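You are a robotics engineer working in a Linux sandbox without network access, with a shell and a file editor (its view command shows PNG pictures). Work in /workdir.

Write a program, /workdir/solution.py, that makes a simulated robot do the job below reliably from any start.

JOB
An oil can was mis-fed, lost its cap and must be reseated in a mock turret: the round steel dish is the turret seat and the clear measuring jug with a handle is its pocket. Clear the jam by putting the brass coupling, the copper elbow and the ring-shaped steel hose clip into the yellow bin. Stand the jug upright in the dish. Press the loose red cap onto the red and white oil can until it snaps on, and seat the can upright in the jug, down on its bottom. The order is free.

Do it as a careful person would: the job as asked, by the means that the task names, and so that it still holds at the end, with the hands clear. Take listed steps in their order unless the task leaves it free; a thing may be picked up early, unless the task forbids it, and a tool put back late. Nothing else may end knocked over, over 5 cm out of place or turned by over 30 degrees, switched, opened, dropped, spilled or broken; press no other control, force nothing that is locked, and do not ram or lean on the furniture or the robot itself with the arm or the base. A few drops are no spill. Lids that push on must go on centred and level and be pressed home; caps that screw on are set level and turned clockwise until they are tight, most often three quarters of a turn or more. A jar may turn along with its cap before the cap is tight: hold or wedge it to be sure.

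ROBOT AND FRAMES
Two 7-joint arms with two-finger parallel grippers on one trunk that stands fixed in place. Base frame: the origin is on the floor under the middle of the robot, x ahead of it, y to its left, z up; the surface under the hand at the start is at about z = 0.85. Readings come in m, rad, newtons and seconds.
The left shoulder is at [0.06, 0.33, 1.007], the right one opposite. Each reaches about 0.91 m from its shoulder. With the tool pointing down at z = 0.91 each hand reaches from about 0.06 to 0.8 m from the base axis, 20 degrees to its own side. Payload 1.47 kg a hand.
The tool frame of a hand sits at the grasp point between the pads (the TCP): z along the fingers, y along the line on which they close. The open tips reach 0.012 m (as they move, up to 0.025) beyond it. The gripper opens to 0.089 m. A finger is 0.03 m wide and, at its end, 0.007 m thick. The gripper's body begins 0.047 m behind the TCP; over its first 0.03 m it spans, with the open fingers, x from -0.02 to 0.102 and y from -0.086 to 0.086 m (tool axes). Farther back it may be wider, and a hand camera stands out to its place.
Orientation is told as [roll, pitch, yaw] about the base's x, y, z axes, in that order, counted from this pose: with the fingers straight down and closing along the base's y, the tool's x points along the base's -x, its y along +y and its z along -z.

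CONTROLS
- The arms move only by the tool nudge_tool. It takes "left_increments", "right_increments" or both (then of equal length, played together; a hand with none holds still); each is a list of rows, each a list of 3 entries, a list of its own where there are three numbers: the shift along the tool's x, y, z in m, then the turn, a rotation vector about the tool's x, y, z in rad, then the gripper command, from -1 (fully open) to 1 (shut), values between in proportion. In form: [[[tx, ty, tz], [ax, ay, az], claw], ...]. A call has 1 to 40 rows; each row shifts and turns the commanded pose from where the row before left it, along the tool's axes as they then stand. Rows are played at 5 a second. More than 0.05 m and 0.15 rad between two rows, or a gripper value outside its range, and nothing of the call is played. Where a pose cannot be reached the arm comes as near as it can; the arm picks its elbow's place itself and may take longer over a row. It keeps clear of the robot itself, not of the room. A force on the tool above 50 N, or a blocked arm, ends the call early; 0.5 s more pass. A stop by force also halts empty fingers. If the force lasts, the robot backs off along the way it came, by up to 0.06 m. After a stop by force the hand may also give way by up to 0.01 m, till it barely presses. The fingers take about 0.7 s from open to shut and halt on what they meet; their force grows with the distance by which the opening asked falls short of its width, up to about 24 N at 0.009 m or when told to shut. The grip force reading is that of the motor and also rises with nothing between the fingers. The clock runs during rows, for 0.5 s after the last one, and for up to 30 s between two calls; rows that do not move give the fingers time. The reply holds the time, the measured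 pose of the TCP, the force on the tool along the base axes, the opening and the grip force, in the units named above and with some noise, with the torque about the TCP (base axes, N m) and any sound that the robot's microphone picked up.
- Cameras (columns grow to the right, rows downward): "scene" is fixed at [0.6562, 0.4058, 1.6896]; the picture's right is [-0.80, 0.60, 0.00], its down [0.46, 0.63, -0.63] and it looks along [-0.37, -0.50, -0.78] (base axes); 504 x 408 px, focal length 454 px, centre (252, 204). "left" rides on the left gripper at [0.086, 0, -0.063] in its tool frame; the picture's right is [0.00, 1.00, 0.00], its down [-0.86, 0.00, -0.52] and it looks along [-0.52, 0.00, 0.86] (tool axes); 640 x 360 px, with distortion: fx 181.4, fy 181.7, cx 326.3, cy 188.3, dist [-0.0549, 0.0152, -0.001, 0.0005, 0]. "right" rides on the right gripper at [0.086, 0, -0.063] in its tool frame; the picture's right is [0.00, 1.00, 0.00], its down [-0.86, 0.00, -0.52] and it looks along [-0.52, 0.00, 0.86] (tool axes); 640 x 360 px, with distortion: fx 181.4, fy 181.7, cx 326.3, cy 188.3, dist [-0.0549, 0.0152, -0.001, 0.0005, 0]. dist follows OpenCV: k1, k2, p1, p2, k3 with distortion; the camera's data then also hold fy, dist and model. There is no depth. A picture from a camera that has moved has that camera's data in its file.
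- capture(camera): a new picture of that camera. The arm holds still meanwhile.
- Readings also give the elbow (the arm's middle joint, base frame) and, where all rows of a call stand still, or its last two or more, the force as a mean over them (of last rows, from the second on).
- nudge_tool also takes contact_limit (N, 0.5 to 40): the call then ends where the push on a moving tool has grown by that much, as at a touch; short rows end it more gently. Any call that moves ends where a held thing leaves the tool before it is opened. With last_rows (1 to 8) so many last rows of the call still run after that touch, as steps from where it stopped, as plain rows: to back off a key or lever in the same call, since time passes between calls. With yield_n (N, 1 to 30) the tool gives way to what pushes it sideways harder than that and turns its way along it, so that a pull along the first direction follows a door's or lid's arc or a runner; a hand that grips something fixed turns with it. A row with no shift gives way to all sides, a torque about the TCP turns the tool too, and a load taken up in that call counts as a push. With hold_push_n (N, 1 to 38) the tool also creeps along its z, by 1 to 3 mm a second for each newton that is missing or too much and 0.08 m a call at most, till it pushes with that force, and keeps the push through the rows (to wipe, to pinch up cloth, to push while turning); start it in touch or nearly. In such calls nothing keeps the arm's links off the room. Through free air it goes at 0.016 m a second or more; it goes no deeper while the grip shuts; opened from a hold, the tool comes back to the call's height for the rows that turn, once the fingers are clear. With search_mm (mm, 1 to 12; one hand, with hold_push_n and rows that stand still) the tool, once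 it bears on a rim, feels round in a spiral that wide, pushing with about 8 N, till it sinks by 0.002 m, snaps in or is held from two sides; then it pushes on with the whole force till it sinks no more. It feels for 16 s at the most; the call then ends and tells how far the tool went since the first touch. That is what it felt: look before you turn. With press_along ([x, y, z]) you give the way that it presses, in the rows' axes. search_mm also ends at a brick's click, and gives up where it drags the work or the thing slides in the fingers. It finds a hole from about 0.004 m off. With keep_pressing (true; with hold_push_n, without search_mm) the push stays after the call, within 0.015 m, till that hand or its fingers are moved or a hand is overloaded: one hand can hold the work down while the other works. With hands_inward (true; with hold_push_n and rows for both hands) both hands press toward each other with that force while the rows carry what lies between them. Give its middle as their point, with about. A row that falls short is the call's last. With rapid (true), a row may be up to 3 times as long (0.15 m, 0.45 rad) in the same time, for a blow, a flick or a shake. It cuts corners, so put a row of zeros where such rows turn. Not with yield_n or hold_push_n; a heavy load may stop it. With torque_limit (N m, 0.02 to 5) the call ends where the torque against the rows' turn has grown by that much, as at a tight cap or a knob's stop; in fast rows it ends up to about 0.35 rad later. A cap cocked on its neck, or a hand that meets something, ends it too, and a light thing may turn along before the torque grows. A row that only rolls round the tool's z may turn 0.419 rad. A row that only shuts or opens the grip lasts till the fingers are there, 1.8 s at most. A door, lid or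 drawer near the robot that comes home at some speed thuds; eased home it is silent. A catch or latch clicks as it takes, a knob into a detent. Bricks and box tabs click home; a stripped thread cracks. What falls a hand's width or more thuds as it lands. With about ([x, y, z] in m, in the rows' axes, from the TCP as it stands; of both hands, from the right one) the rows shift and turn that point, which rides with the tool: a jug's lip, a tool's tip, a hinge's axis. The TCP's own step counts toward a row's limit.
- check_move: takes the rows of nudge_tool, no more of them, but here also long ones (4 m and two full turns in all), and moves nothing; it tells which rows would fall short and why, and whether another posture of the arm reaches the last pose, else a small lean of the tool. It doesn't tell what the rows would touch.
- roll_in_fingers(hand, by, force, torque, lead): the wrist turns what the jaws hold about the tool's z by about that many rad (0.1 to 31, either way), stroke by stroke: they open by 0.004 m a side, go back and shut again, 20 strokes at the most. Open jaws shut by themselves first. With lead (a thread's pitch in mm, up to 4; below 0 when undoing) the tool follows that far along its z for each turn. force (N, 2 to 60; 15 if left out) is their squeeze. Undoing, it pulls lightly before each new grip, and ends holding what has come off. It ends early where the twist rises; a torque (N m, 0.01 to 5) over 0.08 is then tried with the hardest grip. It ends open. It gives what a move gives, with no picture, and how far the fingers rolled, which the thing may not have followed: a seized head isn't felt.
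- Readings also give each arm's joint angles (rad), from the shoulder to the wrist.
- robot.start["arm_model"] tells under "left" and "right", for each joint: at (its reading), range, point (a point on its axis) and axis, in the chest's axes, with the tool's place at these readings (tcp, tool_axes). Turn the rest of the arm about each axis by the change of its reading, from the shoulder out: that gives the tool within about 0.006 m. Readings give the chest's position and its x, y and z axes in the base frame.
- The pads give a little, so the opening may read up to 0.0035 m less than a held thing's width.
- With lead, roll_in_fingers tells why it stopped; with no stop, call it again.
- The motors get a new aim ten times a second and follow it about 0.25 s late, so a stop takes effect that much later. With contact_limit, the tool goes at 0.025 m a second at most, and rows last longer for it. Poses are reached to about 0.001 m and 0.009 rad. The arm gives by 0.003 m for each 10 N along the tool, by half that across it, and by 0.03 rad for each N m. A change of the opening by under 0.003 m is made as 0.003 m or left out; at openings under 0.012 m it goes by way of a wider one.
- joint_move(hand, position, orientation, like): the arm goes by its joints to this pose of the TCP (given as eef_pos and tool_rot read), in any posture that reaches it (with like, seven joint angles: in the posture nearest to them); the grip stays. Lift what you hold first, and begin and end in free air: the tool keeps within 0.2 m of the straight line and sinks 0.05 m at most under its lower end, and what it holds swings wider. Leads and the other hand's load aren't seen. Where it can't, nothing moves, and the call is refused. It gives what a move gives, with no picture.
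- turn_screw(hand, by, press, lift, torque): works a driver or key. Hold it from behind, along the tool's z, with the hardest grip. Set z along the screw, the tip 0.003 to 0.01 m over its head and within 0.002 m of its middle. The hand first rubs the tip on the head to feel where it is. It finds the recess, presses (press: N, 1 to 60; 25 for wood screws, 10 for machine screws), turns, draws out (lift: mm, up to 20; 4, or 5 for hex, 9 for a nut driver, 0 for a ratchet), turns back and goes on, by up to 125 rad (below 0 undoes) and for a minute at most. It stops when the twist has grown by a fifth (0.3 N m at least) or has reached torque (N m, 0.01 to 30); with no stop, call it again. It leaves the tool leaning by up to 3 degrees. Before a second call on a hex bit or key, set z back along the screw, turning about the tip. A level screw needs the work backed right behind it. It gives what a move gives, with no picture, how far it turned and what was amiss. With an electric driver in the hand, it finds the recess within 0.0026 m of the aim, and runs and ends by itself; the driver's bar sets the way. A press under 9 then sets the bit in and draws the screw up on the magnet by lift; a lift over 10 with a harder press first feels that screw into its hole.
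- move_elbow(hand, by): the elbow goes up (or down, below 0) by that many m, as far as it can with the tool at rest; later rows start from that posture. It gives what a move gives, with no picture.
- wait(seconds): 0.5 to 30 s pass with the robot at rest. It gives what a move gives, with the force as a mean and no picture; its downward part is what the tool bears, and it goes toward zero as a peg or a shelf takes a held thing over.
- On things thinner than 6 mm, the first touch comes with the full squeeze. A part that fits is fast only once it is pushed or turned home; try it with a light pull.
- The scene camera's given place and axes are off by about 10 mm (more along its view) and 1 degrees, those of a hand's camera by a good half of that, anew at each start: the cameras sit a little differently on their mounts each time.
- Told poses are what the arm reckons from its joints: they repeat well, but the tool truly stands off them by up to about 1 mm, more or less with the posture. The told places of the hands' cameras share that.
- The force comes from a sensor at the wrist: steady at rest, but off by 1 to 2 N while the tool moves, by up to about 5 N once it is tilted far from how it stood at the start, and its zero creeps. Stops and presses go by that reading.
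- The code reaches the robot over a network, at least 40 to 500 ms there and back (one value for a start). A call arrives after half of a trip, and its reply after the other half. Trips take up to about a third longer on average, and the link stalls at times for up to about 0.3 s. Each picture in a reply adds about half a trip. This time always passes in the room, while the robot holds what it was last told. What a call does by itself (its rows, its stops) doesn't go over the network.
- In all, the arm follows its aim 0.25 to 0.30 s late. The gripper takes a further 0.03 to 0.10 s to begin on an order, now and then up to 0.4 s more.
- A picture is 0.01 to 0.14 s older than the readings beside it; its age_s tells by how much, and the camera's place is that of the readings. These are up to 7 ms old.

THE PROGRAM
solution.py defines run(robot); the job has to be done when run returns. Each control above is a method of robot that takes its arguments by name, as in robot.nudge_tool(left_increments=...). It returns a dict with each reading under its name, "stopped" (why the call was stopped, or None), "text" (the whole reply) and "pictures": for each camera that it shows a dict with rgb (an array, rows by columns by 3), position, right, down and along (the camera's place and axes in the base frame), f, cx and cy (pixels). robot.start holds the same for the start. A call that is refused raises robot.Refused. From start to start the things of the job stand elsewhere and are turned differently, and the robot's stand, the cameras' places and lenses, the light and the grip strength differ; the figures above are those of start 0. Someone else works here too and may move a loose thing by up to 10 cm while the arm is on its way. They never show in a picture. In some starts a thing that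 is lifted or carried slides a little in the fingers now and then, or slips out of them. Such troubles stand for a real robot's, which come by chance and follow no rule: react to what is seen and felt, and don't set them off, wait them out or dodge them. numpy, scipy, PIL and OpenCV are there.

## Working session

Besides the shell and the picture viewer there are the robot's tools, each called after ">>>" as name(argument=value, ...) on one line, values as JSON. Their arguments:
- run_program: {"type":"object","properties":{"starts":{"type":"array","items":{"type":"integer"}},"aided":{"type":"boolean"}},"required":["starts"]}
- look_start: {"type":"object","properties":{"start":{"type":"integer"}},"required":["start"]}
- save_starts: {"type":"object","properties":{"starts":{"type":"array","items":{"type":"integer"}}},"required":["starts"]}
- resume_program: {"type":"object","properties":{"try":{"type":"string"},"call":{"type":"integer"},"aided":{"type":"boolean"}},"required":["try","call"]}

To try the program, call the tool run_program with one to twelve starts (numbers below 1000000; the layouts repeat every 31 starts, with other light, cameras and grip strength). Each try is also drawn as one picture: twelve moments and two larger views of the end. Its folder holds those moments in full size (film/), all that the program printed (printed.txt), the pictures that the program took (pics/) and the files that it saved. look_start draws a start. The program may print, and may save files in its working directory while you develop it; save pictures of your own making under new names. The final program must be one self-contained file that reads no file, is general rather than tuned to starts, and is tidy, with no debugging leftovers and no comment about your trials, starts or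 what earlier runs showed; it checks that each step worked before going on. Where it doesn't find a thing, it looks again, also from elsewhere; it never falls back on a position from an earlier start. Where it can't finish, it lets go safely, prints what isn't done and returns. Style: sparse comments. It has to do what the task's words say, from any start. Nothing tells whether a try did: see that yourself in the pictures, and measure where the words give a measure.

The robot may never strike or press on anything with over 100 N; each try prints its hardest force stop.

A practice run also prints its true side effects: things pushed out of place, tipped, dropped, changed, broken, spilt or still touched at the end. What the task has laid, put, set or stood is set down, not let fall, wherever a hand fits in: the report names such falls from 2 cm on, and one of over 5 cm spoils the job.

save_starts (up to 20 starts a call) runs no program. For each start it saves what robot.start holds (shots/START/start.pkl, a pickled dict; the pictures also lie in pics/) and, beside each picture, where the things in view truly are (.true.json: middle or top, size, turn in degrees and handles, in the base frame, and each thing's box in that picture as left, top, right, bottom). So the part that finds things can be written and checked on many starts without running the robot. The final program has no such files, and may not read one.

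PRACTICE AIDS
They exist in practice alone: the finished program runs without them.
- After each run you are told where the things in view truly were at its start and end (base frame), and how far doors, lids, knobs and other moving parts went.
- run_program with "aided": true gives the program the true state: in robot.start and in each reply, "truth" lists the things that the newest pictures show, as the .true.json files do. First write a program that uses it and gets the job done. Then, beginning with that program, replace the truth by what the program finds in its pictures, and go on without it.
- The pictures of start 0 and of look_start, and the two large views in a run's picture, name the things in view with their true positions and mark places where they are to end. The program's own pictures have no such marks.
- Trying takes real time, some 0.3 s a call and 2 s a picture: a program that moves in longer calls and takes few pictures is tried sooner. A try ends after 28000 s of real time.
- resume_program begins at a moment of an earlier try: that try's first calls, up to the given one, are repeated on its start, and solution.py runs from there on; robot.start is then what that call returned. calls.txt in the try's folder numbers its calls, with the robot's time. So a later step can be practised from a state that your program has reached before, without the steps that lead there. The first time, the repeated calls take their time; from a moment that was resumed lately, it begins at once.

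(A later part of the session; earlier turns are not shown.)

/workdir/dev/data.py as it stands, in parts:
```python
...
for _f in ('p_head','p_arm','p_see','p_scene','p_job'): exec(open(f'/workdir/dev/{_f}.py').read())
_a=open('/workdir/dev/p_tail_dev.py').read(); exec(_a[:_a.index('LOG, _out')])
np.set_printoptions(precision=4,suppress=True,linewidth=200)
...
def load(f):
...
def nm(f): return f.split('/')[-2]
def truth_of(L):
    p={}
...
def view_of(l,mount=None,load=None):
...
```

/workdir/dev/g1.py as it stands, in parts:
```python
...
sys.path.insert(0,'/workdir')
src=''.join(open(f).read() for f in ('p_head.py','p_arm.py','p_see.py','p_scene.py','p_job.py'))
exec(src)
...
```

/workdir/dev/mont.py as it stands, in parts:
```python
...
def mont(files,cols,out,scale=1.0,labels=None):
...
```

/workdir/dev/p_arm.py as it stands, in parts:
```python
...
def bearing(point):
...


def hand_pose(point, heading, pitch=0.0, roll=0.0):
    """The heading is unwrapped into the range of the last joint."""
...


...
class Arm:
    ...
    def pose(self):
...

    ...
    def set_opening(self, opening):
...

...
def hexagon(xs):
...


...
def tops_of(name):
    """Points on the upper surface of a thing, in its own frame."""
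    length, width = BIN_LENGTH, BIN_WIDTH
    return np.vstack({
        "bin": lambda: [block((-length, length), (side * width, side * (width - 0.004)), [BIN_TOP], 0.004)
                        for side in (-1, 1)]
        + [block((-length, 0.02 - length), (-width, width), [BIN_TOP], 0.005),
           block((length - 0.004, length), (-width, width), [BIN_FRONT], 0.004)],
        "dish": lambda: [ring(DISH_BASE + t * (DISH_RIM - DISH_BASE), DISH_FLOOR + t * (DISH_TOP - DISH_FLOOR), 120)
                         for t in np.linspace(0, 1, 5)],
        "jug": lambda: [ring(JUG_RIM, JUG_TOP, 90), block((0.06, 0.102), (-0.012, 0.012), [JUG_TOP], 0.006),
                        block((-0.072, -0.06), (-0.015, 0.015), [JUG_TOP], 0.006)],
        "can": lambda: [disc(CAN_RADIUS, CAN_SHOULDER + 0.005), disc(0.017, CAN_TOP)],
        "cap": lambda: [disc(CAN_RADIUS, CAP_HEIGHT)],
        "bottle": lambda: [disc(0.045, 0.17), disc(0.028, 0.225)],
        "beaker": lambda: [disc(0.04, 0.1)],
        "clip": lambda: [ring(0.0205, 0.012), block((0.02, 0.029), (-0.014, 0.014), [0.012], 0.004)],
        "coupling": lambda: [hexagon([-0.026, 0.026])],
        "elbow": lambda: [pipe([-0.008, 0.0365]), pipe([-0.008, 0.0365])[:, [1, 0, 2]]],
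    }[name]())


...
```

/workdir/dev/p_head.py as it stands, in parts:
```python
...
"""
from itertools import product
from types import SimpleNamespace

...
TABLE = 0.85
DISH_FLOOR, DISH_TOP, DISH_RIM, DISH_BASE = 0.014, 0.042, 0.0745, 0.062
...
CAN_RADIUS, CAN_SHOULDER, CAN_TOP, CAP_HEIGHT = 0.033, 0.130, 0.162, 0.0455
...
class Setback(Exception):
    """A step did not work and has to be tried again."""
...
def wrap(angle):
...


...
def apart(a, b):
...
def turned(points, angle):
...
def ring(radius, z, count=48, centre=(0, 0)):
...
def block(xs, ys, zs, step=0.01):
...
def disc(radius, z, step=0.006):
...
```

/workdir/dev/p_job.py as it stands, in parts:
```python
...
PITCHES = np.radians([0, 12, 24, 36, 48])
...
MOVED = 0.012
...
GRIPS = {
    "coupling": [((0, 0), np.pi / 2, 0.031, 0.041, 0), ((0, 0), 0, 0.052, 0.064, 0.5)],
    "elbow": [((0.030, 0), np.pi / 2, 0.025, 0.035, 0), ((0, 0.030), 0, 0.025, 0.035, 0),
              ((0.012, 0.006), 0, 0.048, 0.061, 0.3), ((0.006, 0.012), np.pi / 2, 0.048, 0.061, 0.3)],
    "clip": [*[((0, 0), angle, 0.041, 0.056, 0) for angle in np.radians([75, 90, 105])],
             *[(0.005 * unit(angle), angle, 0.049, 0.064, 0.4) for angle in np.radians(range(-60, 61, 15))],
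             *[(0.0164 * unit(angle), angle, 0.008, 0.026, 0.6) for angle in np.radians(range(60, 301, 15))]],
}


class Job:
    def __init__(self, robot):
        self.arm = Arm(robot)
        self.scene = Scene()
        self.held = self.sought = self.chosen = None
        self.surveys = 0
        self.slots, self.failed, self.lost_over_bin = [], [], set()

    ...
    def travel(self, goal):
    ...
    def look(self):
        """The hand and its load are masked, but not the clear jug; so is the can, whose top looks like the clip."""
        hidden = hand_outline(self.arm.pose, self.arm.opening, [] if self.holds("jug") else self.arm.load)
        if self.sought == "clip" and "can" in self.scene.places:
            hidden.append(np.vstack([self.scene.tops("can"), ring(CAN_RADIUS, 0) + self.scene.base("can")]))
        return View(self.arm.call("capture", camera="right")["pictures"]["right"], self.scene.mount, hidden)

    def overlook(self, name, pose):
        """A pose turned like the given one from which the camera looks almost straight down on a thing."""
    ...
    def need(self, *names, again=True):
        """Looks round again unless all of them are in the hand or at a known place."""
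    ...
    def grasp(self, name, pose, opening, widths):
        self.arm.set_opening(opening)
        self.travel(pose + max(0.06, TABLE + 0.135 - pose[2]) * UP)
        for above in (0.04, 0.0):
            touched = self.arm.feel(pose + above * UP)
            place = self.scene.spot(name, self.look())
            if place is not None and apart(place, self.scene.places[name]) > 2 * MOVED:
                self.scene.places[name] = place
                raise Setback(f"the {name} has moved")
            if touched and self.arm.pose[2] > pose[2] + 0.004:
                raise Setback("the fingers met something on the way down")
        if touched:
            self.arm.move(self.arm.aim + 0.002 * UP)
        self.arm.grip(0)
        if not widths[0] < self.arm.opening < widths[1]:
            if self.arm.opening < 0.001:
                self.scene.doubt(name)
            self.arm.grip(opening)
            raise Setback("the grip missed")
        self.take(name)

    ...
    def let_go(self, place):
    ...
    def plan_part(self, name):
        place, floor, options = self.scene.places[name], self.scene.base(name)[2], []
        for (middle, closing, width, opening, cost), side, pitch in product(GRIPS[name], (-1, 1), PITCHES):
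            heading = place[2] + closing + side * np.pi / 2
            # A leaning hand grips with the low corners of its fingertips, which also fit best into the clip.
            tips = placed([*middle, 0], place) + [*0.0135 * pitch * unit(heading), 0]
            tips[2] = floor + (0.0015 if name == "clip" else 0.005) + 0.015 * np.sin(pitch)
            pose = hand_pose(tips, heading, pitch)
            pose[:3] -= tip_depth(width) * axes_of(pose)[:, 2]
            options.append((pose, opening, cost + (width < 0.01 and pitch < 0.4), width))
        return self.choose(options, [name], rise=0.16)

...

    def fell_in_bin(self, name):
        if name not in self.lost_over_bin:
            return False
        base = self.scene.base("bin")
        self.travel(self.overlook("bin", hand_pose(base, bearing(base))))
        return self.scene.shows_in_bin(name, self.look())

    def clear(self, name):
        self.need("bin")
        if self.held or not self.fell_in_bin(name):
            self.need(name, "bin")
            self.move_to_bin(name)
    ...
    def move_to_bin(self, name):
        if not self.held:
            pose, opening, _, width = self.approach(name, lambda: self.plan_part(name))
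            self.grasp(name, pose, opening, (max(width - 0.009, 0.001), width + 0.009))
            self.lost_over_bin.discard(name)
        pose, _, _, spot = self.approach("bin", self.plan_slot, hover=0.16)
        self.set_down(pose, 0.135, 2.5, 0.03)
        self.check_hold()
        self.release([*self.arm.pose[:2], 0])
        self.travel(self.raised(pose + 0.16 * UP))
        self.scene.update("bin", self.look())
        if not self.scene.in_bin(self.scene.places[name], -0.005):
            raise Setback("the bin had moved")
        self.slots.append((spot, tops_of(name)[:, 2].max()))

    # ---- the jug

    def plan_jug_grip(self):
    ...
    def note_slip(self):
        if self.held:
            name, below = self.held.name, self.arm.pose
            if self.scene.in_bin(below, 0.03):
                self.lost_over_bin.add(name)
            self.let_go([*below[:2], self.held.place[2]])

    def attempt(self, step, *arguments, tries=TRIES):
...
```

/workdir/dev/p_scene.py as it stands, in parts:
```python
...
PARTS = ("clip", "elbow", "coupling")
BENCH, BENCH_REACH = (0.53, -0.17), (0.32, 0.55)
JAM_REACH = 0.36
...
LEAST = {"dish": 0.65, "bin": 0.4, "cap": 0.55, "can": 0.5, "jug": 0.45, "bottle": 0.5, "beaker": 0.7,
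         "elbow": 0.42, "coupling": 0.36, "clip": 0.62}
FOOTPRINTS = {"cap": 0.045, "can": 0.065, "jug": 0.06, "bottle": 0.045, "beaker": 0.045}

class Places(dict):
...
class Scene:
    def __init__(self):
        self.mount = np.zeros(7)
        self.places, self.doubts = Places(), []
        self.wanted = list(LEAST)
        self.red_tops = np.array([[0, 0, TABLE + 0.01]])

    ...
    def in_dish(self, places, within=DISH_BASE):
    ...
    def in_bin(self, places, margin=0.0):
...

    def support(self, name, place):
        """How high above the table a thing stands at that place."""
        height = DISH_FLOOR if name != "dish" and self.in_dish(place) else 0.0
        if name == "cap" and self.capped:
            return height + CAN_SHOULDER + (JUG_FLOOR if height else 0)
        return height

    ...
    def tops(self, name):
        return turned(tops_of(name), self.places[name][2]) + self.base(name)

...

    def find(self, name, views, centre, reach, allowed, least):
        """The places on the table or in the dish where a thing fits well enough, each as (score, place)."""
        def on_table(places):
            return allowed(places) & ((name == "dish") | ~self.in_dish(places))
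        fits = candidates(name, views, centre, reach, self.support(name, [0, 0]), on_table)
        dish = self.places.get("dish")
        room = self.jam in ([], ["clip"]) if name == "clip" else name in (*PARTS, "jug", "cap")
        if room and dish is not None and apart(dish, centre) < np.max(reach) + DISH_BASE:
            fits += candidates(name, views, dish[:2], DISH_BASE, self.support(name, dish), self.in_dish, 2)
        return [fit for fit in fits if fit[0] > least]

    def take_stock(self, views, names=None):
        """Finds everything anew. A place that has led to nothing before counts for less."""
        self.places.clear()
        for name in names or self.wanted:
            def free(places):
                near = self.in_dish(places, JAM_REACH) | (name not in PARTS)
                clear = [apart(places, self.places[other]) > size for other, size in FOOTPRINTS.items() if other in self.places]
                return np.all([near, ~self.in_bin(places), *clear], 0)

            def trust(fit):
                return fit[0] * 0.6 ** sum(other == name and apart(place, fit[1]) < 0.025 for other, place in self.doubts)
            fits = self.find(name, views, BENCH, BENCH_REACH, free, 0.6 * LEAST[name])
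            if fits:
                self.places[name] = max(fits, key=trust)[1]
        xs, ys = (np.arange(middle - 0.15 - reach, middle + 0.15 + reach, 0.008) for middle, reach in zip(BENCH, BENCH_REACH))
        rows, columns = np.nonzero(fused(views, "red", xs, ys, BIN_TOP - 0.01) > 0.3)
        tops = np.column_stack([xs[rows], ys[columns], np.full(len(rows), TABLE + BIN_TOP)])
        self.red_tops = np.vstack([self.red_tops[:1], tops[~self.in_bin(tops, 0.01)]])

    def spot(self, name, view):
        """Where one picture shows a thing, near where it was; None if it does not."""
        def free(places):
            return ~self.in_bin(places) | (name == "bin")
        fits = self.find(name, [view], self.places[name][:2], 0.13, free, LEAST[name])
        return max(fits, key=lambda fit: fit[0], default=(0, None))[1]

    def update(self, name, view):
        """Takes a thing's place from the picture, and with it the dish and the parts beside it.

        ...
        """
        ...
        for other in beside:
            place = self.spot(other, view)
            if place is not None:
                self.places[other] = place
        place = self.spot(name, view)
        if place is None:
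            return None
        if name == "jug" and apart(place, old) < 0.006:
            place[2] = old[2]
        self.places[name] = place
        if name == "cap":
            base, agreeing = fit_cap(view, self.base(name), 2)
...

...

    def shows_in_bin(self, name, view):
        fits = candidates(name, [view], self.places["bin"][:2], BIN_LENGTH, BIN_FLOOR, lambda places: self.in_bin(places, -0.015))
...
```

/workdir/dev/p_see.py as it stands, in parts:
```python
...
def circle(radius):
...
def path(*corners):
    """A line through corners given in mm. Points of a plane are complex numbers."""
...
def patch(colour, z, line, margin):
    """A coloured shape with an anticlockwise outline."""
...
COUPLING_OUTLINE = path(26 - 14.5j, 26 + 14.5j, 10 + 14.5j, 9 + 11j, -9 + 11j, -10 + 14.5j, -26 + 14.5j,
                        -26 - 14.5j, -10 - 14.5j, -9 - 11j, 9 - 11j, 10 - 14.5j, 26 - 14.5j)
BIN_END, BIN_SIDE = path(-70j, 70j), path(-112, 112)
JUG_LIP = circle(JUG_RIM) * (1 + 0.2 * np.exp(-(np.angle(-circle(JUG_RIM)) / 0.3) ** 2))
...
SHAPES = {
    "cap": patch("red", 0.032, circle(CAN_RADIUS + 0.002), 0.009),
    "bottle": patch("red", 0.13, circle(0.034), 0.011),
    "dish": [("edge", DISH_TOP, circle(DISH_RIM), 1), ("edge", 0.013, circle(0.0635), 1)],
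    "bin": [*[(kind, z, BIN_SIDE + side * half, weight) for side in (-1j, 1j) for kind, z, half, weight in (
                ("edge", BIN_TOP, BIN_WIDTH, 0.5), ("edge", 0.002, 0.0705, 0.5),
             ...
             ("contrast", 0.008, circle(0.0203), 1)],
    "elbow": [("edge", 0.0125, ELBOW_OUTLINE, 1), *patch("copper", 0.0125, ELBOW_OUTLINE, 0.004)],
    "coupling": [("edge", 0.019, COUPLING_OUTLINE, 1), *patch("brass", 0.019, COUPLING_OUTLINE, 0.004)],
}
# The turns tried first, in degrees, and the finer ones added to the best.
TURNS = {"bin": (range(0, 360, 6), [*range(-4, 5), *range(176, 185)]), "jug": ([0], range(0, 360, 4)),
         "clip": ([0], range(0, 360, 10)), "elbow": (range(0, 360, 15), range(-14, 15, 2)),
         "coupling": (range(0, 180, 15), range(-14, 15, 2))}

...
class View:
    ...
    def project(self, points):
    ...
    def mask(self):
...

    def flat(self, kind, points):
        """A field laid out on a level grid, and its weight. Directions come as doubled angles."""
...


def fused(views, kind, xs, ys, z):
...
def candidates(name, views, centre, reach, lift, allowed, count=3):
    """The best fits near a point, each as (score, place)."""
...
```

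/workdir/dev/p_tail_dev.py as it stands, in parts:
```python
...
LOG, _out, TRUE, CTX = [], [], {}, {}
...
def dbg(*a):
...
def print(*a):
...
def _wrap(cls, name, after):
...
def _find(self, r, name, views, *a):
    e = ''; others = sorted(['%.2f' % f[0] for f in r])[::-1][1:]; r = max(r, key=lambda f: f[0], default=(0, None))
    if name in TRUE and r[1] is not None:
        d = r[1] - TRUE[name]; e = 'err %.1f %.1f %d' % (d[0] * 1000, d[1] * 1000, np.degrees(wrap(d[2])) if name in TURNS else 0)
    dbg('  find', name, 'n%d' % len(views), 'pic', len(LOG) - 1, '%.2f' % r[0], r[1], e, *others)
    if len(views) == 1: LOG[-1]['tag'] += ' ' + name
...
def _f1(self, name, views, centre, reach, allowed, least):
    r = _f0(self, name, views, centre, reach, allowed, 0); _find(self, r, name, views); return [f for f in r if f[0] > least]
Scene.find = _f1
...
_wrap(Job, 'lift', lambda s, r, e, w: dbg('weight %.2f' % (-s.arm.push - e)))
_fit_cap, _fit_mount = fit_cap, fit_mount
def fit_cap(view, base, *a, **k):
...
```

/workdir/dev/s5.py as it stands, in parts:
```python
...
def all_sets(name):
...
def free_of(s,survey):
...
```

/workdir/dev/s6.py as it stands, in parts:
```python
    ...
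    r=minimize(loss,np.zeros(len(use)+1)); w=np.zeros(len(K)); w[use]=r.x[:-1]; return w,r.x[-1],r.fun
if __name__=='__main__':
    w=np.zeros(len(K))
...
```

View /workdir/dev/m1.png

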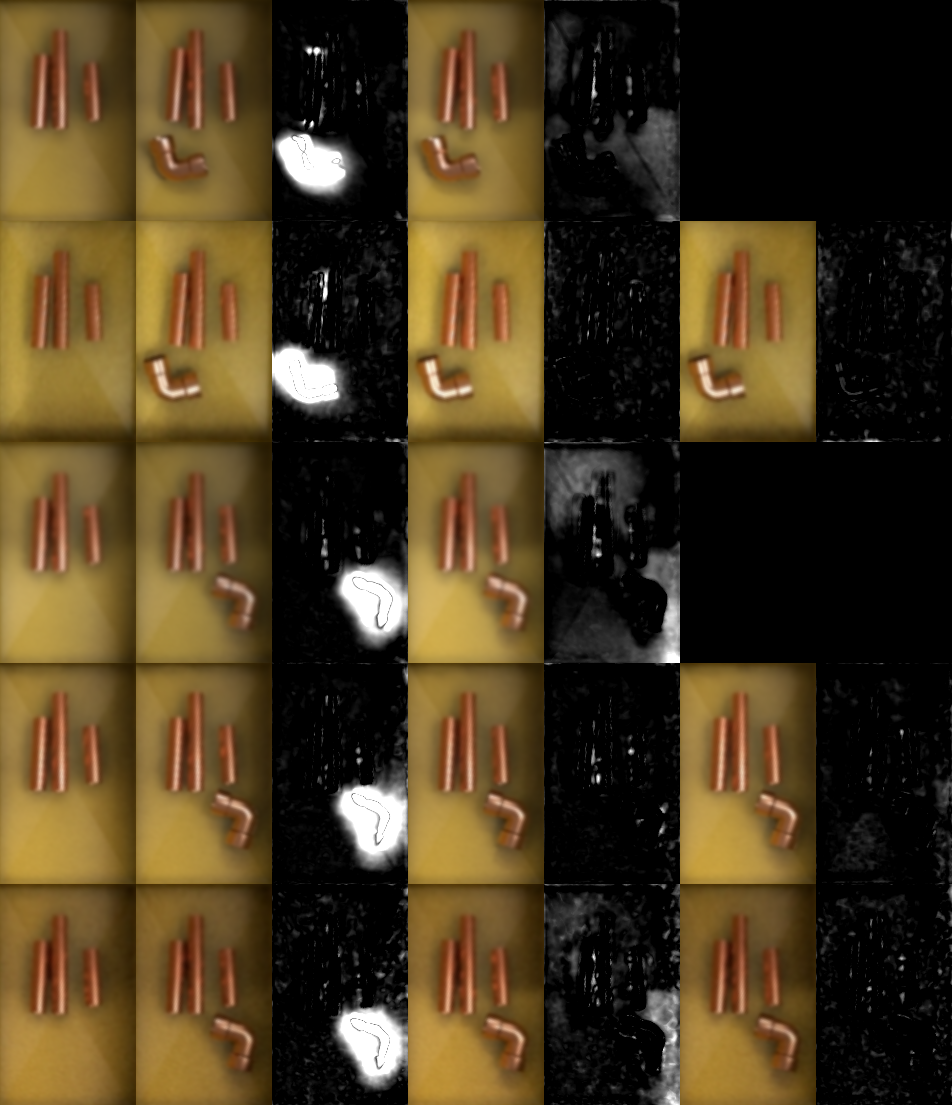

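```bash
cd /workdir/dev; python3 - <<'E'
def sub(f,pairs):
    s=open(f).read()
    for a,b in pairs:
        assert s.count(a)==1,(f,a,s.count(a))
        s=s.replace(a,b)
    open(f,'w').write(s)
sub('p_head.py',[("from itertools import product\n","from copy import copy\nfrom itertools import product\n")])
sub('p_arm.py',[('''        "coupling": lambda: [hexagon([-0.026, 0.026])],
''','''        "standing clip": lambda: [block((-0.021, 0.027), (-0.006, 0.006), [0.04], 0.004)],
        "coupling": lambda: [hexagon([-0.026, 0.026])],
        "standing coupling": lambda: [disc(0.0155, 0.052)],
''')])
sub('p_see.py',[
('''BIN_END, BIN_SIDE =''','''CLIP_STRIP = path(-18 - 6j, 18 - 6j, 22, 18 + 6j, -18 + 6j, -22, -18 - 6j)
BIN_END, BIN_SIDE ='''),
('''    "elbow": [("edge", 0.0125''','''    "standing clip": [("line", 0.034, CLIP_STRIP, 1), *[("line", 0.022, path(x - 6j, x + 6j), 0.2) for x in (-20.5, 20.5)],
                      ("contrast", 0.034, CLIP_STRIP, 1.7), ("contrast", 0.007, CLIP_STRIP, 1),
                      ("contrast", 0.007, 0.018 + circle(0.005), 1.5), ("contrast", 0.022, circle(0.045), -1.5)],
    "elbow": [("edge", 0.0125'''),
('''*patch("brass", 0.019, COUPLING_OUTLINE, 0.004)],
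''','''*patch("brass", 0.019, COUPLING_OUTLINE, 0.004)],
    "standing coupling": [("edge", 0.047, circle(0.0145), 0.6), ("edge", 0.047, circle(0.008), 0.4),
                          ("brass", 0.047, circle(0.011), 1), ("brass", 0.047, circle(0.024), -1)],
'''),
('''         "coupling": (range(0, 180, 15), range(-14, 15, 2))}''','''         "coupling": (range(0, 180, 15), range(-14, 15, 2)), "standing clip": (range(0, 360, 15), range(-14, 15, 2))}'''),
('''    def flat(self, kind, points):''','''    def without(self, outlines):
        other = copy(self)
        other.hidden = self.hidden + outlines
        other.mask()
        return other

    def flat(self, kind, points):'''),
])
s=open('p_scene.py').read()
a,b=s.index('    def find('),s.index('    def take_stock')
s=s[:a]+'''    def outlines(self, but):
        tops = [self.tops(name) for name in self.places if name != but]
        return [np.vstack([points, points * [1, 1, 0] + [0, 0, TABLE]]) for points in tops]

    def find(self, name, views, centre, reach, allowed, least):
        """The fits of a thing on the table or in the dish whose score is at least that share of a plain one."""
        def on_table(places):
            return allowed(places) & ((name == "dish") | ~self.in_dish(places))
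        # The clip has no colour of its own, so the outlines of other things could pass for it.
        table_views = [view.without(self.outlines(name)) for view in views] if name == "clip" else views
        searches = [(table_views, centre, reach, self.support(name, [0, 0]), on_table)]
        dish = self.places.get("dish")
        room = self.jam in ([], ["clip"]) if name == "clip" else name in (*PARTS, "jug", "cap")
        if room and dish is not None and apart(dish, centre) < np.max(reach) + DISH_BASE:
            searches.append((views, dish[:2], DISH_BASE, self.support(name, dish), self.in_dish, 2))
        forms = [name, ON_END[name]] if name in self.handled and name in ON_END else [name]
        return [SimpleNamespace(score=score / LEAST[form], place=place, form=form)
                for form, search in product(forms, searches) for score, place in candidates(form, *search)
                if score > least * LEAST[form]]

    def settle(self, name, fit):
        self.places[name], self.forms[name] = fit.place, fit.form

'''+s[b:]
s=s[:s.index('    def shows_in_bin')]+'''    def new_in_bin(self, before, after):
        """How many square mm of the bin's floor show detail in one picture that they did not show in an earlier one."""
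        xs, ys = (middle + np.arange(-0.14, 0.14, 0.001) for middle in self.places["bin"][:2])
        old, new = (fused([view], "contrast", xs, ys, 0.01) for view in (before, after))
        floor = self.in_bin(np.stack(np.meshgrid(xs, ys, indexing="ij"), -1), -0.008)
        return (new > cv2.dilate(old, np.ones((5, 5))) + 0.1)[floor].sum()
'''
open('p_scene.py','w').write(s)
sub('p_scene.py',[
('''"clip": 0.62}
''','''"clip": 0.62, "standing coupling": 0.36, "standing clip": 1.5}
# How a part may come to rest when it falls.
ON_END = {"clip": "standing clip", "coupling": "standing coupling"}
'''),
('''        self.places, self.doubts = Places(), []
        self.wanted = list(LEAST)
''','''        self.places, self.forms, self.doubts, self.handled = Places(), {}, [], set()
        self.wanted = [name for name in LEAST if name not in ON_END.values()]
'''),
('''turned(tops_of(name), self''','''turned(tops_of(self.forms.get(name, name)), self'''),
('''                return fit[0] * 0.6 ** sum(other == name and apart(place, fit[1]) < 0.025 for other, place in self.doubts)
            fits = self.find(name, views, BENCH, BENCH_REACH, free, 0.6 * LEAST[name])
            if fits:
                self.places[name] = max(fits, key=trust)[1]
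''','''                return fit.score * 0.6 ** sum(other == name and apart(place, fit.place) < 0.025 for other, place in self.doubts)
            fits = self.find(name, views, BENCH, BENCH_REACH, free, 0.6)
            if fits:
                self.settle(name, max(fits, key=trust))
'''),
('''        """Where one picture shows a thing, near where it was; None if it does not."""''','''        """The best fit of a thing in one picture, near where it was; None if it does not show."""'''),
('''0.13, free, LEAST[name])
        return max(fits, key=lambda fit: fit[0], default=(0, None))[1]''','''0.13, free, 1.0)
        return max(fits, key=lambda fit: fit.score, default=None)'''),
('''            place = self.spot(other, view)
            if place is not None:
                self.places[other] = place
        place = self.spot(name, view)
        if place is None:
            return None
        if name == "jug" and apart(place, old) < 0.006:
            place[2] = old[2]
        self.places[name] = place
''','''            if fit := self.spot(other, view):
                self.settle(other, fit)
        fit = self.spot(name, view)
        if fit is None:
            return None
        self.settle(name, fit)
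        place = self.places[name]
        if name == "jug" and apart(place, old) < 0.006:
            place[2] = old[2]
'''),
])
sub('p_job.py',[
('''np.radians(range(60, 301, 15))]],
''','''np.radians(range(60, 301, 15))]],
    "standing coupling": [((0, 0), angle, 0.029, 0.043, 0) for angle in np.radians(range(0, 180, 30))],
    "standing clip": [((0, 0), np.pi / 2, 0.012, 0.034, 0), ((0.003, 0), 0, 0.045, 0.064, 0.5)],
'''),
('''        self.held = self.sought = self.chosen = None''','''        self.held = self.sought = self.chosen = self.bin_view = None'''),
('''        self.slots, self.failed, self.lost_over_bin = [], [], set()''','''        self.slots, self.failed = [], []'''),
('''is masked''' if 0 else '''"""The hand and its load are masked, but not the clear jug; so is the can, whose top looks like the clip."""''','''"""The hand and its load are masked, but not the clear jug."""'''),
('''        if self.sought == "clip" and "can" in self.scene.places:
            hidden.append(np.vstack([self.scene.tops("can"), ring(CAN_RADIUS, 0) + self.scene.base("can")]))
''',''),
('''            place = self.scene.spot(name, self.look())
            if place is not None and apart(place, self.scene.places[name]) > 2 * MOVED:
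                self.scene.places[name] = place
''','''            fit = self.scene.spot(name, self.look())
            if fit and apart(fit.place, self.scene.places[name]) > 2 * MOVED:
                self.scene.settle(name, fit)
'''),
('''        for (middle, closing, width, opening, cost), side, pitch in product(GRIPS[name], (-1, 1), PITCHES):''',
 '''        for (middle, closing, width, opening, cost), side, pitch in product(GRIPS[self.scene.forms[name]], (-1, 1), PITCHES):'''),
('''    def fell_in_bin(self, name):
        if name not in self.lost_over_bin:
            return False
        base = self.scene.base("bin")
        self.travel(self.overlook("bin", hand_pose(base, bearing(base))))
        return self.scene.shows_in_bin(name, self.look())

    def clear(self, name):
        self.need("bin")
        if self.held or not self.fell_in_bin(name):
''','''    def bin_has_gained(self):
        """Looks into the bin, from the same pose each time, and tells whether something new lies in it."""
        base, before = self.scene.base("bin"), self.bin_view
        self.arm.set_opening(0.02)
        self.travel(self.overlook("bin", hand_pose(base, bearing(base))))
        self.bin_view = self.look()
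        moved = self.scene.update("bin", self.bin_view) or 0
        return before is not None and moved < MOVED and self.scene.new_in_bin(before, self.bin_view) > 100

    def clear(self, name):
        self.need("bin")
        lost = name in self.scene.handled and name not in self.scene.places and not self.held
        if not ((lost or self.bin_view is None) and self.bin_has_gained()):
'''),
('''            self.lost_over_bin.discard(name)
''','''            self.scene.handled.add(name)
'''),
('''        self.scene.update("bin", self.look())
        if not self.scene.in_bin(self.scene.places[name], -0.005):
            raise Setback("the bin had moved")
        self.slots.append((spot, tops_of(name)[:, 2].max()))
''','''        self.slots.append((spot, tops_of(name)[:, 2].max()))
        if not self.bin_has_gained():
            raise Setback("it does not show in the bin")
'''),
('''            name, below = self.held.name, self.arm.pose
            if self.scene.in_bin(below, 0.03):
                self.lost_over_bin.add(name)
            self.let_go([*below[:2], self.held.place[2]])
''','''            self.let_go([*self.arm.pose[:2], self.held.place[2]])
'''),
])
sub('p_tail_dev.py',[
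("""    e = ''; others = sorted(['%.2f' % f[0] for f in r])[::-1][1:]; r = max(r, key=lambda f: f[0], default=(0, None))""",
 """    r = [(f.score, f.place, f.form) for f in r]
    e = ''; others = sorted(['%.2f' % f[0] + ('' if f[2] == name else 'S') for f in r])[::-1][1:]; r = max(r, key=lambda f: f[0], default=(0, None, name))"""),
("dbg('  find', name,","dbg('  find', r[2].replace(' ', '_'),"),
("return [f for f in r if f[0] > least]","return [f for f in r if f.score > least]"),
("_fit_cap, _fit_mount =","_wrap(Scene, 'new_in_bin', lambda s, r, *a: (dbg('new_in_bin', r), LOG[-1].update(tag='binlook')))\n_fit_cap, _fit_mount ="),
])
E
cat summ.py; cat > s10.py <<'E'
from s5 import *
S=all_sets('clip')
def one(i):
    lab,views,t,s=S[i]; s.handled.add('clip'); sv=len(views)>1
    f=s.find('clip',views,BENCH if sv else np.array(t['centre'][:2])+[.02,.01],BENCH_REACH if sv else 0.13,free_of(s,sv),0)
    def best(form,near): 
        return max([(x.score,apart(x.place,t['centre'])*1000,np.degrees(wrap(2*(x.place[2]-np.radians(t['yaw']))))/2) for x in f if x.form==form and (apart(x.place,t['centre'])<0.03)==near],default=(0,0,0))
    return '%-16s tilt %2d  stand true %.2f d%2.0f a%3.0f false %.2f | flat true %.2f false %.2f'%(lab,t['tilt'],*best('standing clip',True),best('standing clip',False)[0],best('clip',True)[0],best('clip',False)[0])
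print('\n'.join(Pool(2).map(one,range(len(S)))))
E
OMP_NUM_THREADS=1 python3 s10.py
```

```text
import sys,glob,re
for f in sorted(glob.glob(f'/workdir/runs/{sys.argv[1]}_start*/dbg.txt')):
    T=open(f).read().splitlines(); w=[]
    low=False
    for i,l in enumerate(T):
        m=re.search(r'find (\w+) n(\d) pic (\d+) ([\d.]+).*err (\S+) (\S+) (\S+)',l)
        if 'PRINT' in l and 'Done' not in l or 'Traceback' in l or 'STOP' in l and 'left the tool' not in l: w.append(l[:170])
        if m and m[2]=='7' and m[1] not in ('bottle',) and max(abs(float(m[5])),abs(float(m[6])))>8: w.append(l[:150])
        m=re.search(r'set_down (\w+) \[\s*(\S+)\s+(\S+)\s+(\S+)',l)
        if m and (m[1]=='False' or float(m[4])>.018): w.append(l[:100])
    print(f.split('/')[-2],T[-1][:20]); [print('   ',x) for x in w]
017_start0:s25   tilt  0  stand true 1.05 d 7 a -6 false 0.97 | flat true 1.30 false 0.59
017_start0:26    tilt  0  stand true 1.17 d 6 a 87 false 1.22 | flat true 1.77 false 0.56
017_start0:27    tilt  0  stand true 1.32 d 8 a-70 false 1.14 | flat true 1.84 false 0.50
017_start0:28    tilt  0  stand true 1.34 d 7 a-74 false 1.20 | flat true 1.64 false 0.54
017_start0:29    tilt  0  stand true 1.18 d 6 a 50 false 0.98 | flat true 1.63 false 0.43
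017_start0:30    tilt  0  stand true 1.28 d10 a 86 false 0.98 | flat true 1.88 false 0.45
017_start1:s25   tilt  0  stand true 1.13 d 4 a-58 false 1.04 | flat true 1.68 false 0.65
017_start1:26    tilt  0  stand true 0.00 d 0 a  0 false 1.31 | flat true 2.14 false 1.06
017_start1:27    tilt  0  stand true 1.32 d 5 a 73 false 1.14 | flat true 1.92 false 1.00
017_start1:28    tilt  0  stand true 1.24 d 9 a-65 false 1.19 | flat true 1.61 false 1.07
017_start1:29    tilt  0  stand true 1.35 d 3 a 70 false 1.21 | flat true 1.76 false 1.04
017_start1:30    tilt  0  stand true 1.21 d 9 a-64 false 1.20 | flat true 1.71 false 1.05
017_start3:s25   tilt 92  stand true 1.31 d 2 a -1 false 1.04 | flat true 0.00 false 1.12
017_start3:26    tilt 92  stand true 1.36 d 7 a  1 false 0.00 | flat true 0.00 false 0.47
017_start3:27    tilt 92  stand true 1.49 d 2 a -1 false 1.05 | flat true 0.69 false 0.53
017_start3:28    tilt 92  stand true 1.62 d 1 a -1 false 0.00 | flat true 0.58 false 0.68
017_start3:29    tilt 92  stand true 1.47 d 2 a -2 false 0.00 | flat true 0.65 false 0.71
017_start3:30    tilt 92  stand true 1.37 d 3 a  1 false 0.00 | flat true 0.38 false 0.31
017_start4:s25   tilt 92  stand true 1.16 d 3 a  5 false 0.99 | flat true 0.00 false 0.73
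017_start4:26    tilt 92  stand true 1.64 d 2 a  0 false 1.01 | flat true 0.39 false 0.61
017_start4:27    tilt 92  stand true 1.64 d 3 a  2 false 0.00 | flat true 0.70 false 0.41
017_start4:28    tilt 92  stand true 1.60 d 1 a -2 false 1.30 | flat true 0.00 false 0.58
017_start4:29    tilt 92  stand true 1.24 d 6 a  1 false 0.00 | flat true 0.32 false 0.36
017_start4:30    tilt 92  stand true 1.28 d 1 a  0 false 1.15 | flat true 0.00 false 0.67
017_start5:s25   tilt  0  stand true 1.05 d 4 a-81 false 0.94 | flat true 1.71 false 1.04
017_start5:26    tilt  0  stand true 1.24 d 4 a-87 false 1.09 | flat true 2.06 false 0.37
017_start5:27    tilt  0  stand true 1.25 d 7 a-85 false 0.98 | flat true 1.48 false 0.44
017_start5:28    tilt  0  stand true 1.22 d10 a 82 false 1.11 | flat true 1.73 false 0.62
017_start5:29    tilt  0  stand true 1.26 d 1 a 89 false 1.12 | flat true 1.80 false 0.69
017_start5:30    tilt  0  stand true 1.28 d13 a 82 false 1.00 | flat true 1.70 false 0.47
018_start10:s18  tilt 91  stand true 1.37 d 3 a -1 false 0.96 | flat true 0.00 false 0.58
018_start10:19   tilt 91  stand true 1.59 d 5 a-14 false 0.00 | flat true 0.64 false 0.62
018_start10:20   tilt 91  stand true 1.37 d 4 a  1 false 0.00 | flat true 0.46 false 0.27
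018_start10:21   tilt 91  stand true 1.35 d 3 a  1 false 0.00 | flat true 0.43 false 0.34
018_start10:22   tilt 91  stand true 1.24 d 0 a -1 false 1.00 | flat true 0.59 false 0.54
018_start10:23   tilt 91  stand true 1.51 d 3 a -1 false 0.00 | flat true 0.68 false 0.49
018_start19:s18  tilt 91  stand true 1.35 d 7 a -2 false 0.97 | flat true 0.00 false 0.64
018_start19:19   tilt 91  stand true 1.64 d 4 a -2 false 1.03 | flat true 0.72 false 0.32
018_start19:20   tilt 91  stand true 1.47 d 2 a -3 false 0.96 | flat true 0.49 false 0.53
018_start19:21   tilt 91  stand true 1.44 d 3 a -2 false 0.00 | flat true 0.72 false 0.54
018_start19:22   tilt 91  stand true 1.62 d 4 a  4 false 0.00 | flat true 0.55 false 0.55
018_start19:23   tilt 91  stand true 1.55 d 4 a  2 false 0.00 | flat true 0.63 false 0.46
018_start21:s18  tilt 91  stand true 1.24 d 4 a-10 false 1.05 | flat true 0.00 false 0.97
018_start21:19   tilt 91  stand true 1.35 d 1 a -6 false 1.00 | flat true 0.42 false 0.00
018_start21:20   tilt 91  stand true 1.29 d 1 a -2 false 0.92 | flat true 0.00 false 0.47
018_start21:21   tilt 91  stand true 1.35 d 2 a  2 false 1.30 | flat true 0.44 false 0.38
018_start21:22   tilt 91  stand true 1.15 d 1 a-10 false 1.03 | flat true 0.34 false 0.46
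018_start21:23   tilt 91  stand true 1.20 d 0 a -2 false 1.02 | flat true 0.35 false 0.44
018_start22:s18  tilt 91  stand true 0.00 d 0 a  0 false 1.25 | flat true 0.00 false 0.65
018_start22:19   tilt 91  stand true 1.54 d 3 a  0 false 0.00 | flat true 0.78 false 0.44
018_start22:20   tilt 91  stand true 1.70 d 3 a  0 false 0.85 | flat true 0.86 false 0.30
018_start22:21   tilt 91  stand true 1.39 d 5 a -2 false 1.13 | flat true 0.37 false 0.36
018_start22:22   tilt 91  stand true 1.63 d 4 a -2 false 1.17 | flat true 0.49 false 0.52
018_start22:23   tilt 91  stand true 1.55 d 3 a  0 false 0.00 | flat true 0.60 false 0.41
018_start24:s18  tilt 91  stand true 1.41 d 1 a -4 false 0.00 | flat true 0.43 false 0.73
018_start24:19   tilt 91  stand true 1.56 d 3 a -2 false 0.00 | flat true 0.76 false 0.47
018_start24:20   tilt 91  stand true 1.62 d 4 a  4 false 0.00 | flat true 0.65 false 0.32
018_start24:21   tilt 91  stand true 1.45 d 3 a -4 false 0.00 | flat true 0.56 false 0.32
018_start24:22   tilt 91  stand true 1.47 d 3 a -3 false 0.00 | flat true 0.00 false 0.54
018_start24:23   tilt 91  stand true 1.66 d 7 a -1 false 0.00 | flat true 0.68 false 0.90
018_start28:s18  tilt 91  stand true 1.24 d 4 a  4 false 0.97 | flat true 0.47 false 0.71
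018_start28:19   tilt 91  stand true 1.41 d 3 a-11 false 0.93 | flat true 0.58 false 0.47
018_start28:20   tilt 91  stand true 1.65 d 1 a  0 false 1.12 | flat true 0.00 false 0.60
018_start28:21   tilt 91  stand true 1.42 d 1 a -7 false 1.13 | flat true 0.54 false 0.65
018_start28:22   tilt 91  stand true 1.55 d 8 a  1 false 1.06 | flat true 0.51 false 0.62
018_start28:23   tilt 91  stand true 1.40 d 8 a-12 false 1.02 | flat true 0.54 false 0.51
018_start29:s18  tilt 91  stand true 1.45 d 2 a  6 false 1.15 | flat true 0.82 false 1.10
018_start29:19   tilt 91  stand true 1.26 d 2 a  0 false 0.00 | flat true 0.33 false 0.41
018_start29:20   tilt 91  stand true 1.37 d 4 a  0 false 0.98 | flat true 0.47 false 0.44
018_start29:21   tilt 91  stand true 1.51 d 6 a -4 false 1.27 | flat true 0.58 false 0.69
018_start29:22   tilt 91  stand true 1.29 d 3 a -2 false 0.98 | flat true 0.34 false 0.52
018_start29:23   tilt 91  stand true 1.56 d 7 a  0 false 1.25 | flat true 0.62 false 0.67
018_start6:s18   tilt 91  stand true 1.28 d 6 a -3 false 1.14 | flat true 0.56 false 0.63
018_start6:19    tilt 91  stand true 0.92 d 4 a 13 false 0.00 | flat true 0.36 false 0.64
018_start6:20    tilt 91  stand true 1.00 d 9 a  9 false 0.91 | flat true 0.56 false 0.48
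018_start6:21    tilt 91  stand true 1.51 d 3 a -1 false 1.15 | flat true 0.49 false 0.80
018_start6:22    tilt 91  stand true 1.41 d 3 a -3 false 1.12 | flat true 0.00 false 1.33
018_start6:23    tilt 91  stand true 1.44 d 6 a -7 false 1.29 | flat true 0.58 false 1.11
013_start58:12   tilt 91  stand true 1.50 d 3 a -1 false 0.87 | flat true 0.76 false 0.39
013_start58:13   tilt 91  stand true 1.47 d 1 a -1 false 1.07 | flat true 0.81 false 0.63
013_start58:s20  tilt 91  stand true 1.30 d 3 a -3 false 0.99 | flat true 0.00 false 0.58
013_start58:s27  tilt 91  stand true 1.30 d 4 a -7 false 1.01 | flat true 0.00 false 0.64
013_start58:s36  tilt 91  stand true 1.37 d 3 a -1 false 0.93 | flat true 0.00 false 0.51
013_start58:s43  tilt 91  stand true 1.24 d 5 a -1 false 1.07 | flat true 0.00 false 0.59
```

```bash
cd /workdir/dev; sed -i 's/"standing clip": 1.5}/"standing clip": 1.8}/' p_scene.py; cat > s11.py <<'E'
from s5 import *
S=[x for x in all_sets('clip') if x[0] in ('017_start1:26','017_start1:28','018_start6:22','018_start6:23','017_start3:s25','017_start5:s25','018_start29:s18','018_start21:s18','018_start22:s18')]
ims=[];lab=[]
for name,views,t,s in S:
    sv=len(views)>1
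    f=s.find('clip',views,BENCH if sv else np.array(t['centre'][:2])+[.02,.01],BENCH_REACH if sv else 0.13,free_of(s,sv),0)
    x=max([x for x in f if apart(x.place,t['centre'])>0.03],key=lambda x:x.score); P=np.array([*x.place[:2],TABLE])
    print(name,x.score,x.place,list(s.places))
    v=min(views,key=lambda v:np.linalg.norm(v.position-P)).without(s.outlines('clip'))
    im=(v.picture['rgb'][...,::-1]*(0.5+0.5*v.clear[...,None])).astype(np.uint8).copy()
    cv2.polylines(im,[v.project(ring(.0205,0)+P).astype(np.int32)],True,(0,255,0))
    ims.append(im); lab.append(name)
mont(ims,3,'m1.png',0.7,labels=lab)
E
python3 s11.py
```

```text
017_start1:26 1.0613047 [0.4772 0.0599 0.1745] ['coupling', 'bin', 'elbow', 'jug', 'dish', 'can', 'cap', 'bottle', 'beaker']
017_start1:28 1.0689546 [0.4763 0.0598 0.1745] ['coupling', 'bin', 'elbow', 'jug', 'dish', 'can', 'cap', 'bottle', 'beaker']
017_start3:s25 1.1179099 [0.5208 0.0495 0.    ] ['coupling', 'bin', 'elbow', 'jug', 'dish', 'can', 'cap', 'bottle', 'beaker']
017_start5:s25 1.0365657 [0.5211 0.0011 4.5379] ['coupling', 'bin', 'elbow', 'jug', 'dish', 'can', 'cap', 'bottle', 'beaker']
018_start21:s18 0.96696633 [0.5212 0.0498 0.    ] ['coupling', 'bin', 'elbow', 'jug', 'dish', 'can', 'cap', 'bottle', 'beaker']
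018_start22:s18 0.6460062 [ 0.208  -0.2465  0.5236] ['coupling', 'bin', 'elbow', 'jug', 'dish', 'can', 'cap', 'bottle', 'beaker']
018_start29:s18 1.0981601 [0.5213 0.0493 0.1745] ['coupling', 'bin', 'elbow', 'jug', 'dish', 'can', 'cap', 'bottle', 'beaker']
018_start6:22 1.325869 [ 0.5636 -0.1961  3.6652] ['coupling', 'bin', 'elbow', 'jug', 'dish', 'can', 'cap', 'bottle', 'beaker']
018_start6:23 1.1068279 [ 0.5611 -0.2052  5.7596] ['coupling', 'bin', 'elbow', 'jug', 'dish', 'can', 'cap', 'bottle', 'beaker']
```

View /workdir/dev/m1.png

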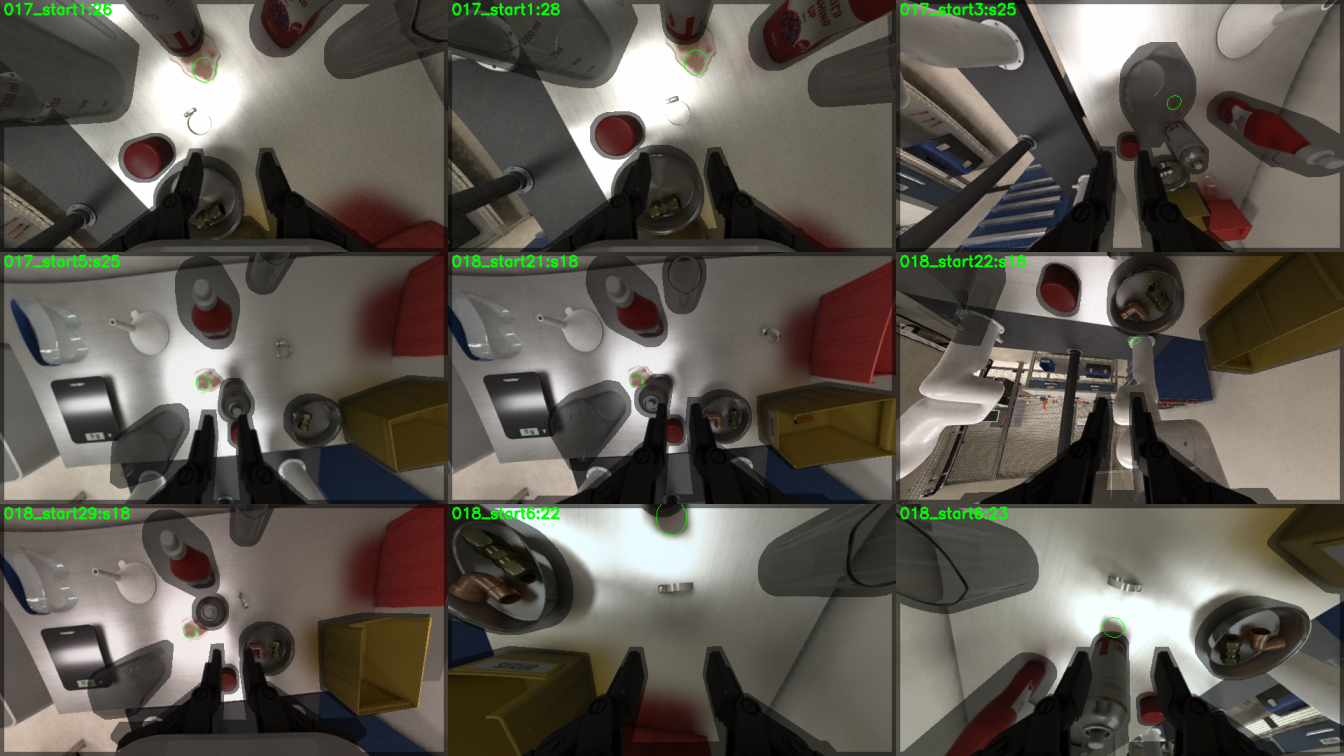

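```bash
cd /workdir/dev; python3 - <<'E'
def sub(f,pairs):
    s=open(f).read()
    for a,b in pairs:
        assert s.count(a)==1,(f,a,s.count(a))
        s=s.replace(a,b)
    open(f,'w').write(s)
sub('p_scene.py',[
('''    def support(self''','''    def vacant(self, places):
        clear = [apart(places, self.places[name]) > size for name, size in FOOTPRINTS.items() if name in self.places]
        return np.all([~self.in_bin(places), *clear], 0)

    def support(self'''),
('''                near = self.in_dish(places, JAM_REACH) | (name not in PARTS)
                clear = [apart(places, self.places[other]) > size for other, size in FOOTPRINTS.items() if other in self.places]
                return np.all([near, ~self.in_bin(places), *clear], 0)
''','''                return self.vacant(places) & (self.in_dish(places, JAM_REACH) | (name not in PARTS))
'''),
('''            return ~self.in_bin(places) | (name == "bin")
''','''            return self.vacant(places) if name in PARTS else ~self.in_bin(places) | (name == "bin")
'''),
])
E
cat > s12.py <<'E'
from data import *
from multiprocessing import Pool
BASE=SHAPES['clip']
def one(f):
    L=load(f); T=truth_of(L[:7]); m=L[10]['mount']
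    V=[view_of(l,m) for l in L[:7]]
    if 'clip' not in T: return None
    out=[]
    for mode in ('none','all','copper'):
        s=Scene(); s.places.update({k:v for k,v in T.items() if k!='clip'})
        if mode=='none': s.outlines=lambda but: []
        SHAPES['clip']=BASE+([('copper',0.001,circle(0.01),-0.6)] if mode=='copper' else [])
        fits=s.find('clip',V,BENCH,BENCH_REACH,lambda p:s.vacant(p)&s.in_dish(p,JAM_REACH),0)
        out+=[max([x.score for x in fits if (apart(x.place,T['clip'])<0.02)==near],default=0) for near in (True,False)]
    return nm(f),np.array(out)
if __name__=='__main__':
    R=[r for r in Pool(2).map(one,sorted(glob.glob('/workdir/runs/01[3578]_start*/log.pkl'))) if r]
    for n,r in R: print('%-14s'%n,r.round(2))
    A=np.array([r for n,r in R]); print(np.sort(A[:,0::2]-A[:,1::2],0)[:5])
E
OMP_NUM_THREADS=1 python3 s12.py
```

```text
013_start32    [1.43 0.56 1.43 0.71 1.44 0.73]
013_start33    [1.42 0.86 1.74 0.86 1.69 0.78]
013_start34    [1.57 0.62 1.64 1.1  1.61 1.1 ]
013_start35    [1.44 0.86 1.76 1.01 1.71 0.94]
013_start36    [1.6  0.86 1.65 0.93 1.63 0.78]
013_start37    [1.29 0.36 1.29 0.48 1.32 0.6 ]
013_start41    [1.06 0.52 1.06 0.53 1.13 0.68]
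013_start43    [1.55 0.49 1.55 0.81 1.54 0.8 ]
013_start51    [1.15 0.86 1.18 1.19 1.23 1.14]
013_start56    [1.33 0.68 1.33 0.73 1.35 0.61]
013_start58    [1.22 0.5  1.22 0.51 1.26 0.66]
013_start76    [1.03 0.61 1.05 0.61 1.11 0.76]
015_start107   [1.07 0.53 1.17 0.57 1.21 0.68]
015_start50    [1.27 0.47 1.27 0.4  1.3  0.53]
015_start52    [1.3  0.6  1.3  1.03 1.33 0.97]
015_start53    [1.56 0.68 1.56 0.72 1.55 0.75]
015_start54    [1.73 0.75 1.73 0.84 1.69 0.74]
015_start55    [1.98 0.84 1.98 0.84 1.9  0.71]
015_start59    [1.46 0.88 1.46 0.94 1.46 0.85]
015_start60    [1.18 0.78 1.18 0.88 1.23 0.81]
015_start61    [1.72 0.72 1.72 0.86 1.68 0.78]
015_start66    [1.57 0.79 1.87 0.9  1.8  0.82]
015_start82    [1.14 0.74 1.17 1.01 1.23 1.02]
015_start89    [0.96 0.45 0.96 0.44 1.05 0.6 ]
017_start0     [1.75 0.39 1.86 0.48 1.79 0.63]
017_start1     [1.57 0.43 1.57 0.59 1.55 0.65]
017_start2     [1.31 1.   1.59 1.   1.57 0.91]
017_start3     [1.53 0.56 1.68 0.98 1.65 0.94]
017_start4     [1.4  0.65 1.75 0.78 1.7  0.74]
017_start5     [1.67 0.92 1.72 0.99 1.68 0.87]
018_start10    [1.21 0.59 1.21 0.55 1.26 0.7 ]
018_start19    [1.58 0.62 1.58 0.6  1.56 0.71]
018_start21    [1.81 0.56 1.81 0.95 1.76 0.88]
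018_start22    [1.48 0.58 1.48 0.75 1.48 0.84]
018_start24    [1.63 0.83 1.63 0.83 1.6  0.75]
018_start28    [1.49 0.68 1.49 0.7  1.49 0.66]
018_start29    [1.31 0.77 1.31 0.88 1.34 0.8 ]
018_start6     [1.05 0.44 1.05 0.55 1.12 0.67]
[[ 0.2837 -0.0075  0.09  ]
 [ 0.31    0.1559  0.2046]
 [ 0.3993  0.2661  0.3527]
 [ 0.4038  0.2985  0.3609]
 [ 0.4127  0.4236  0.4212]]
```

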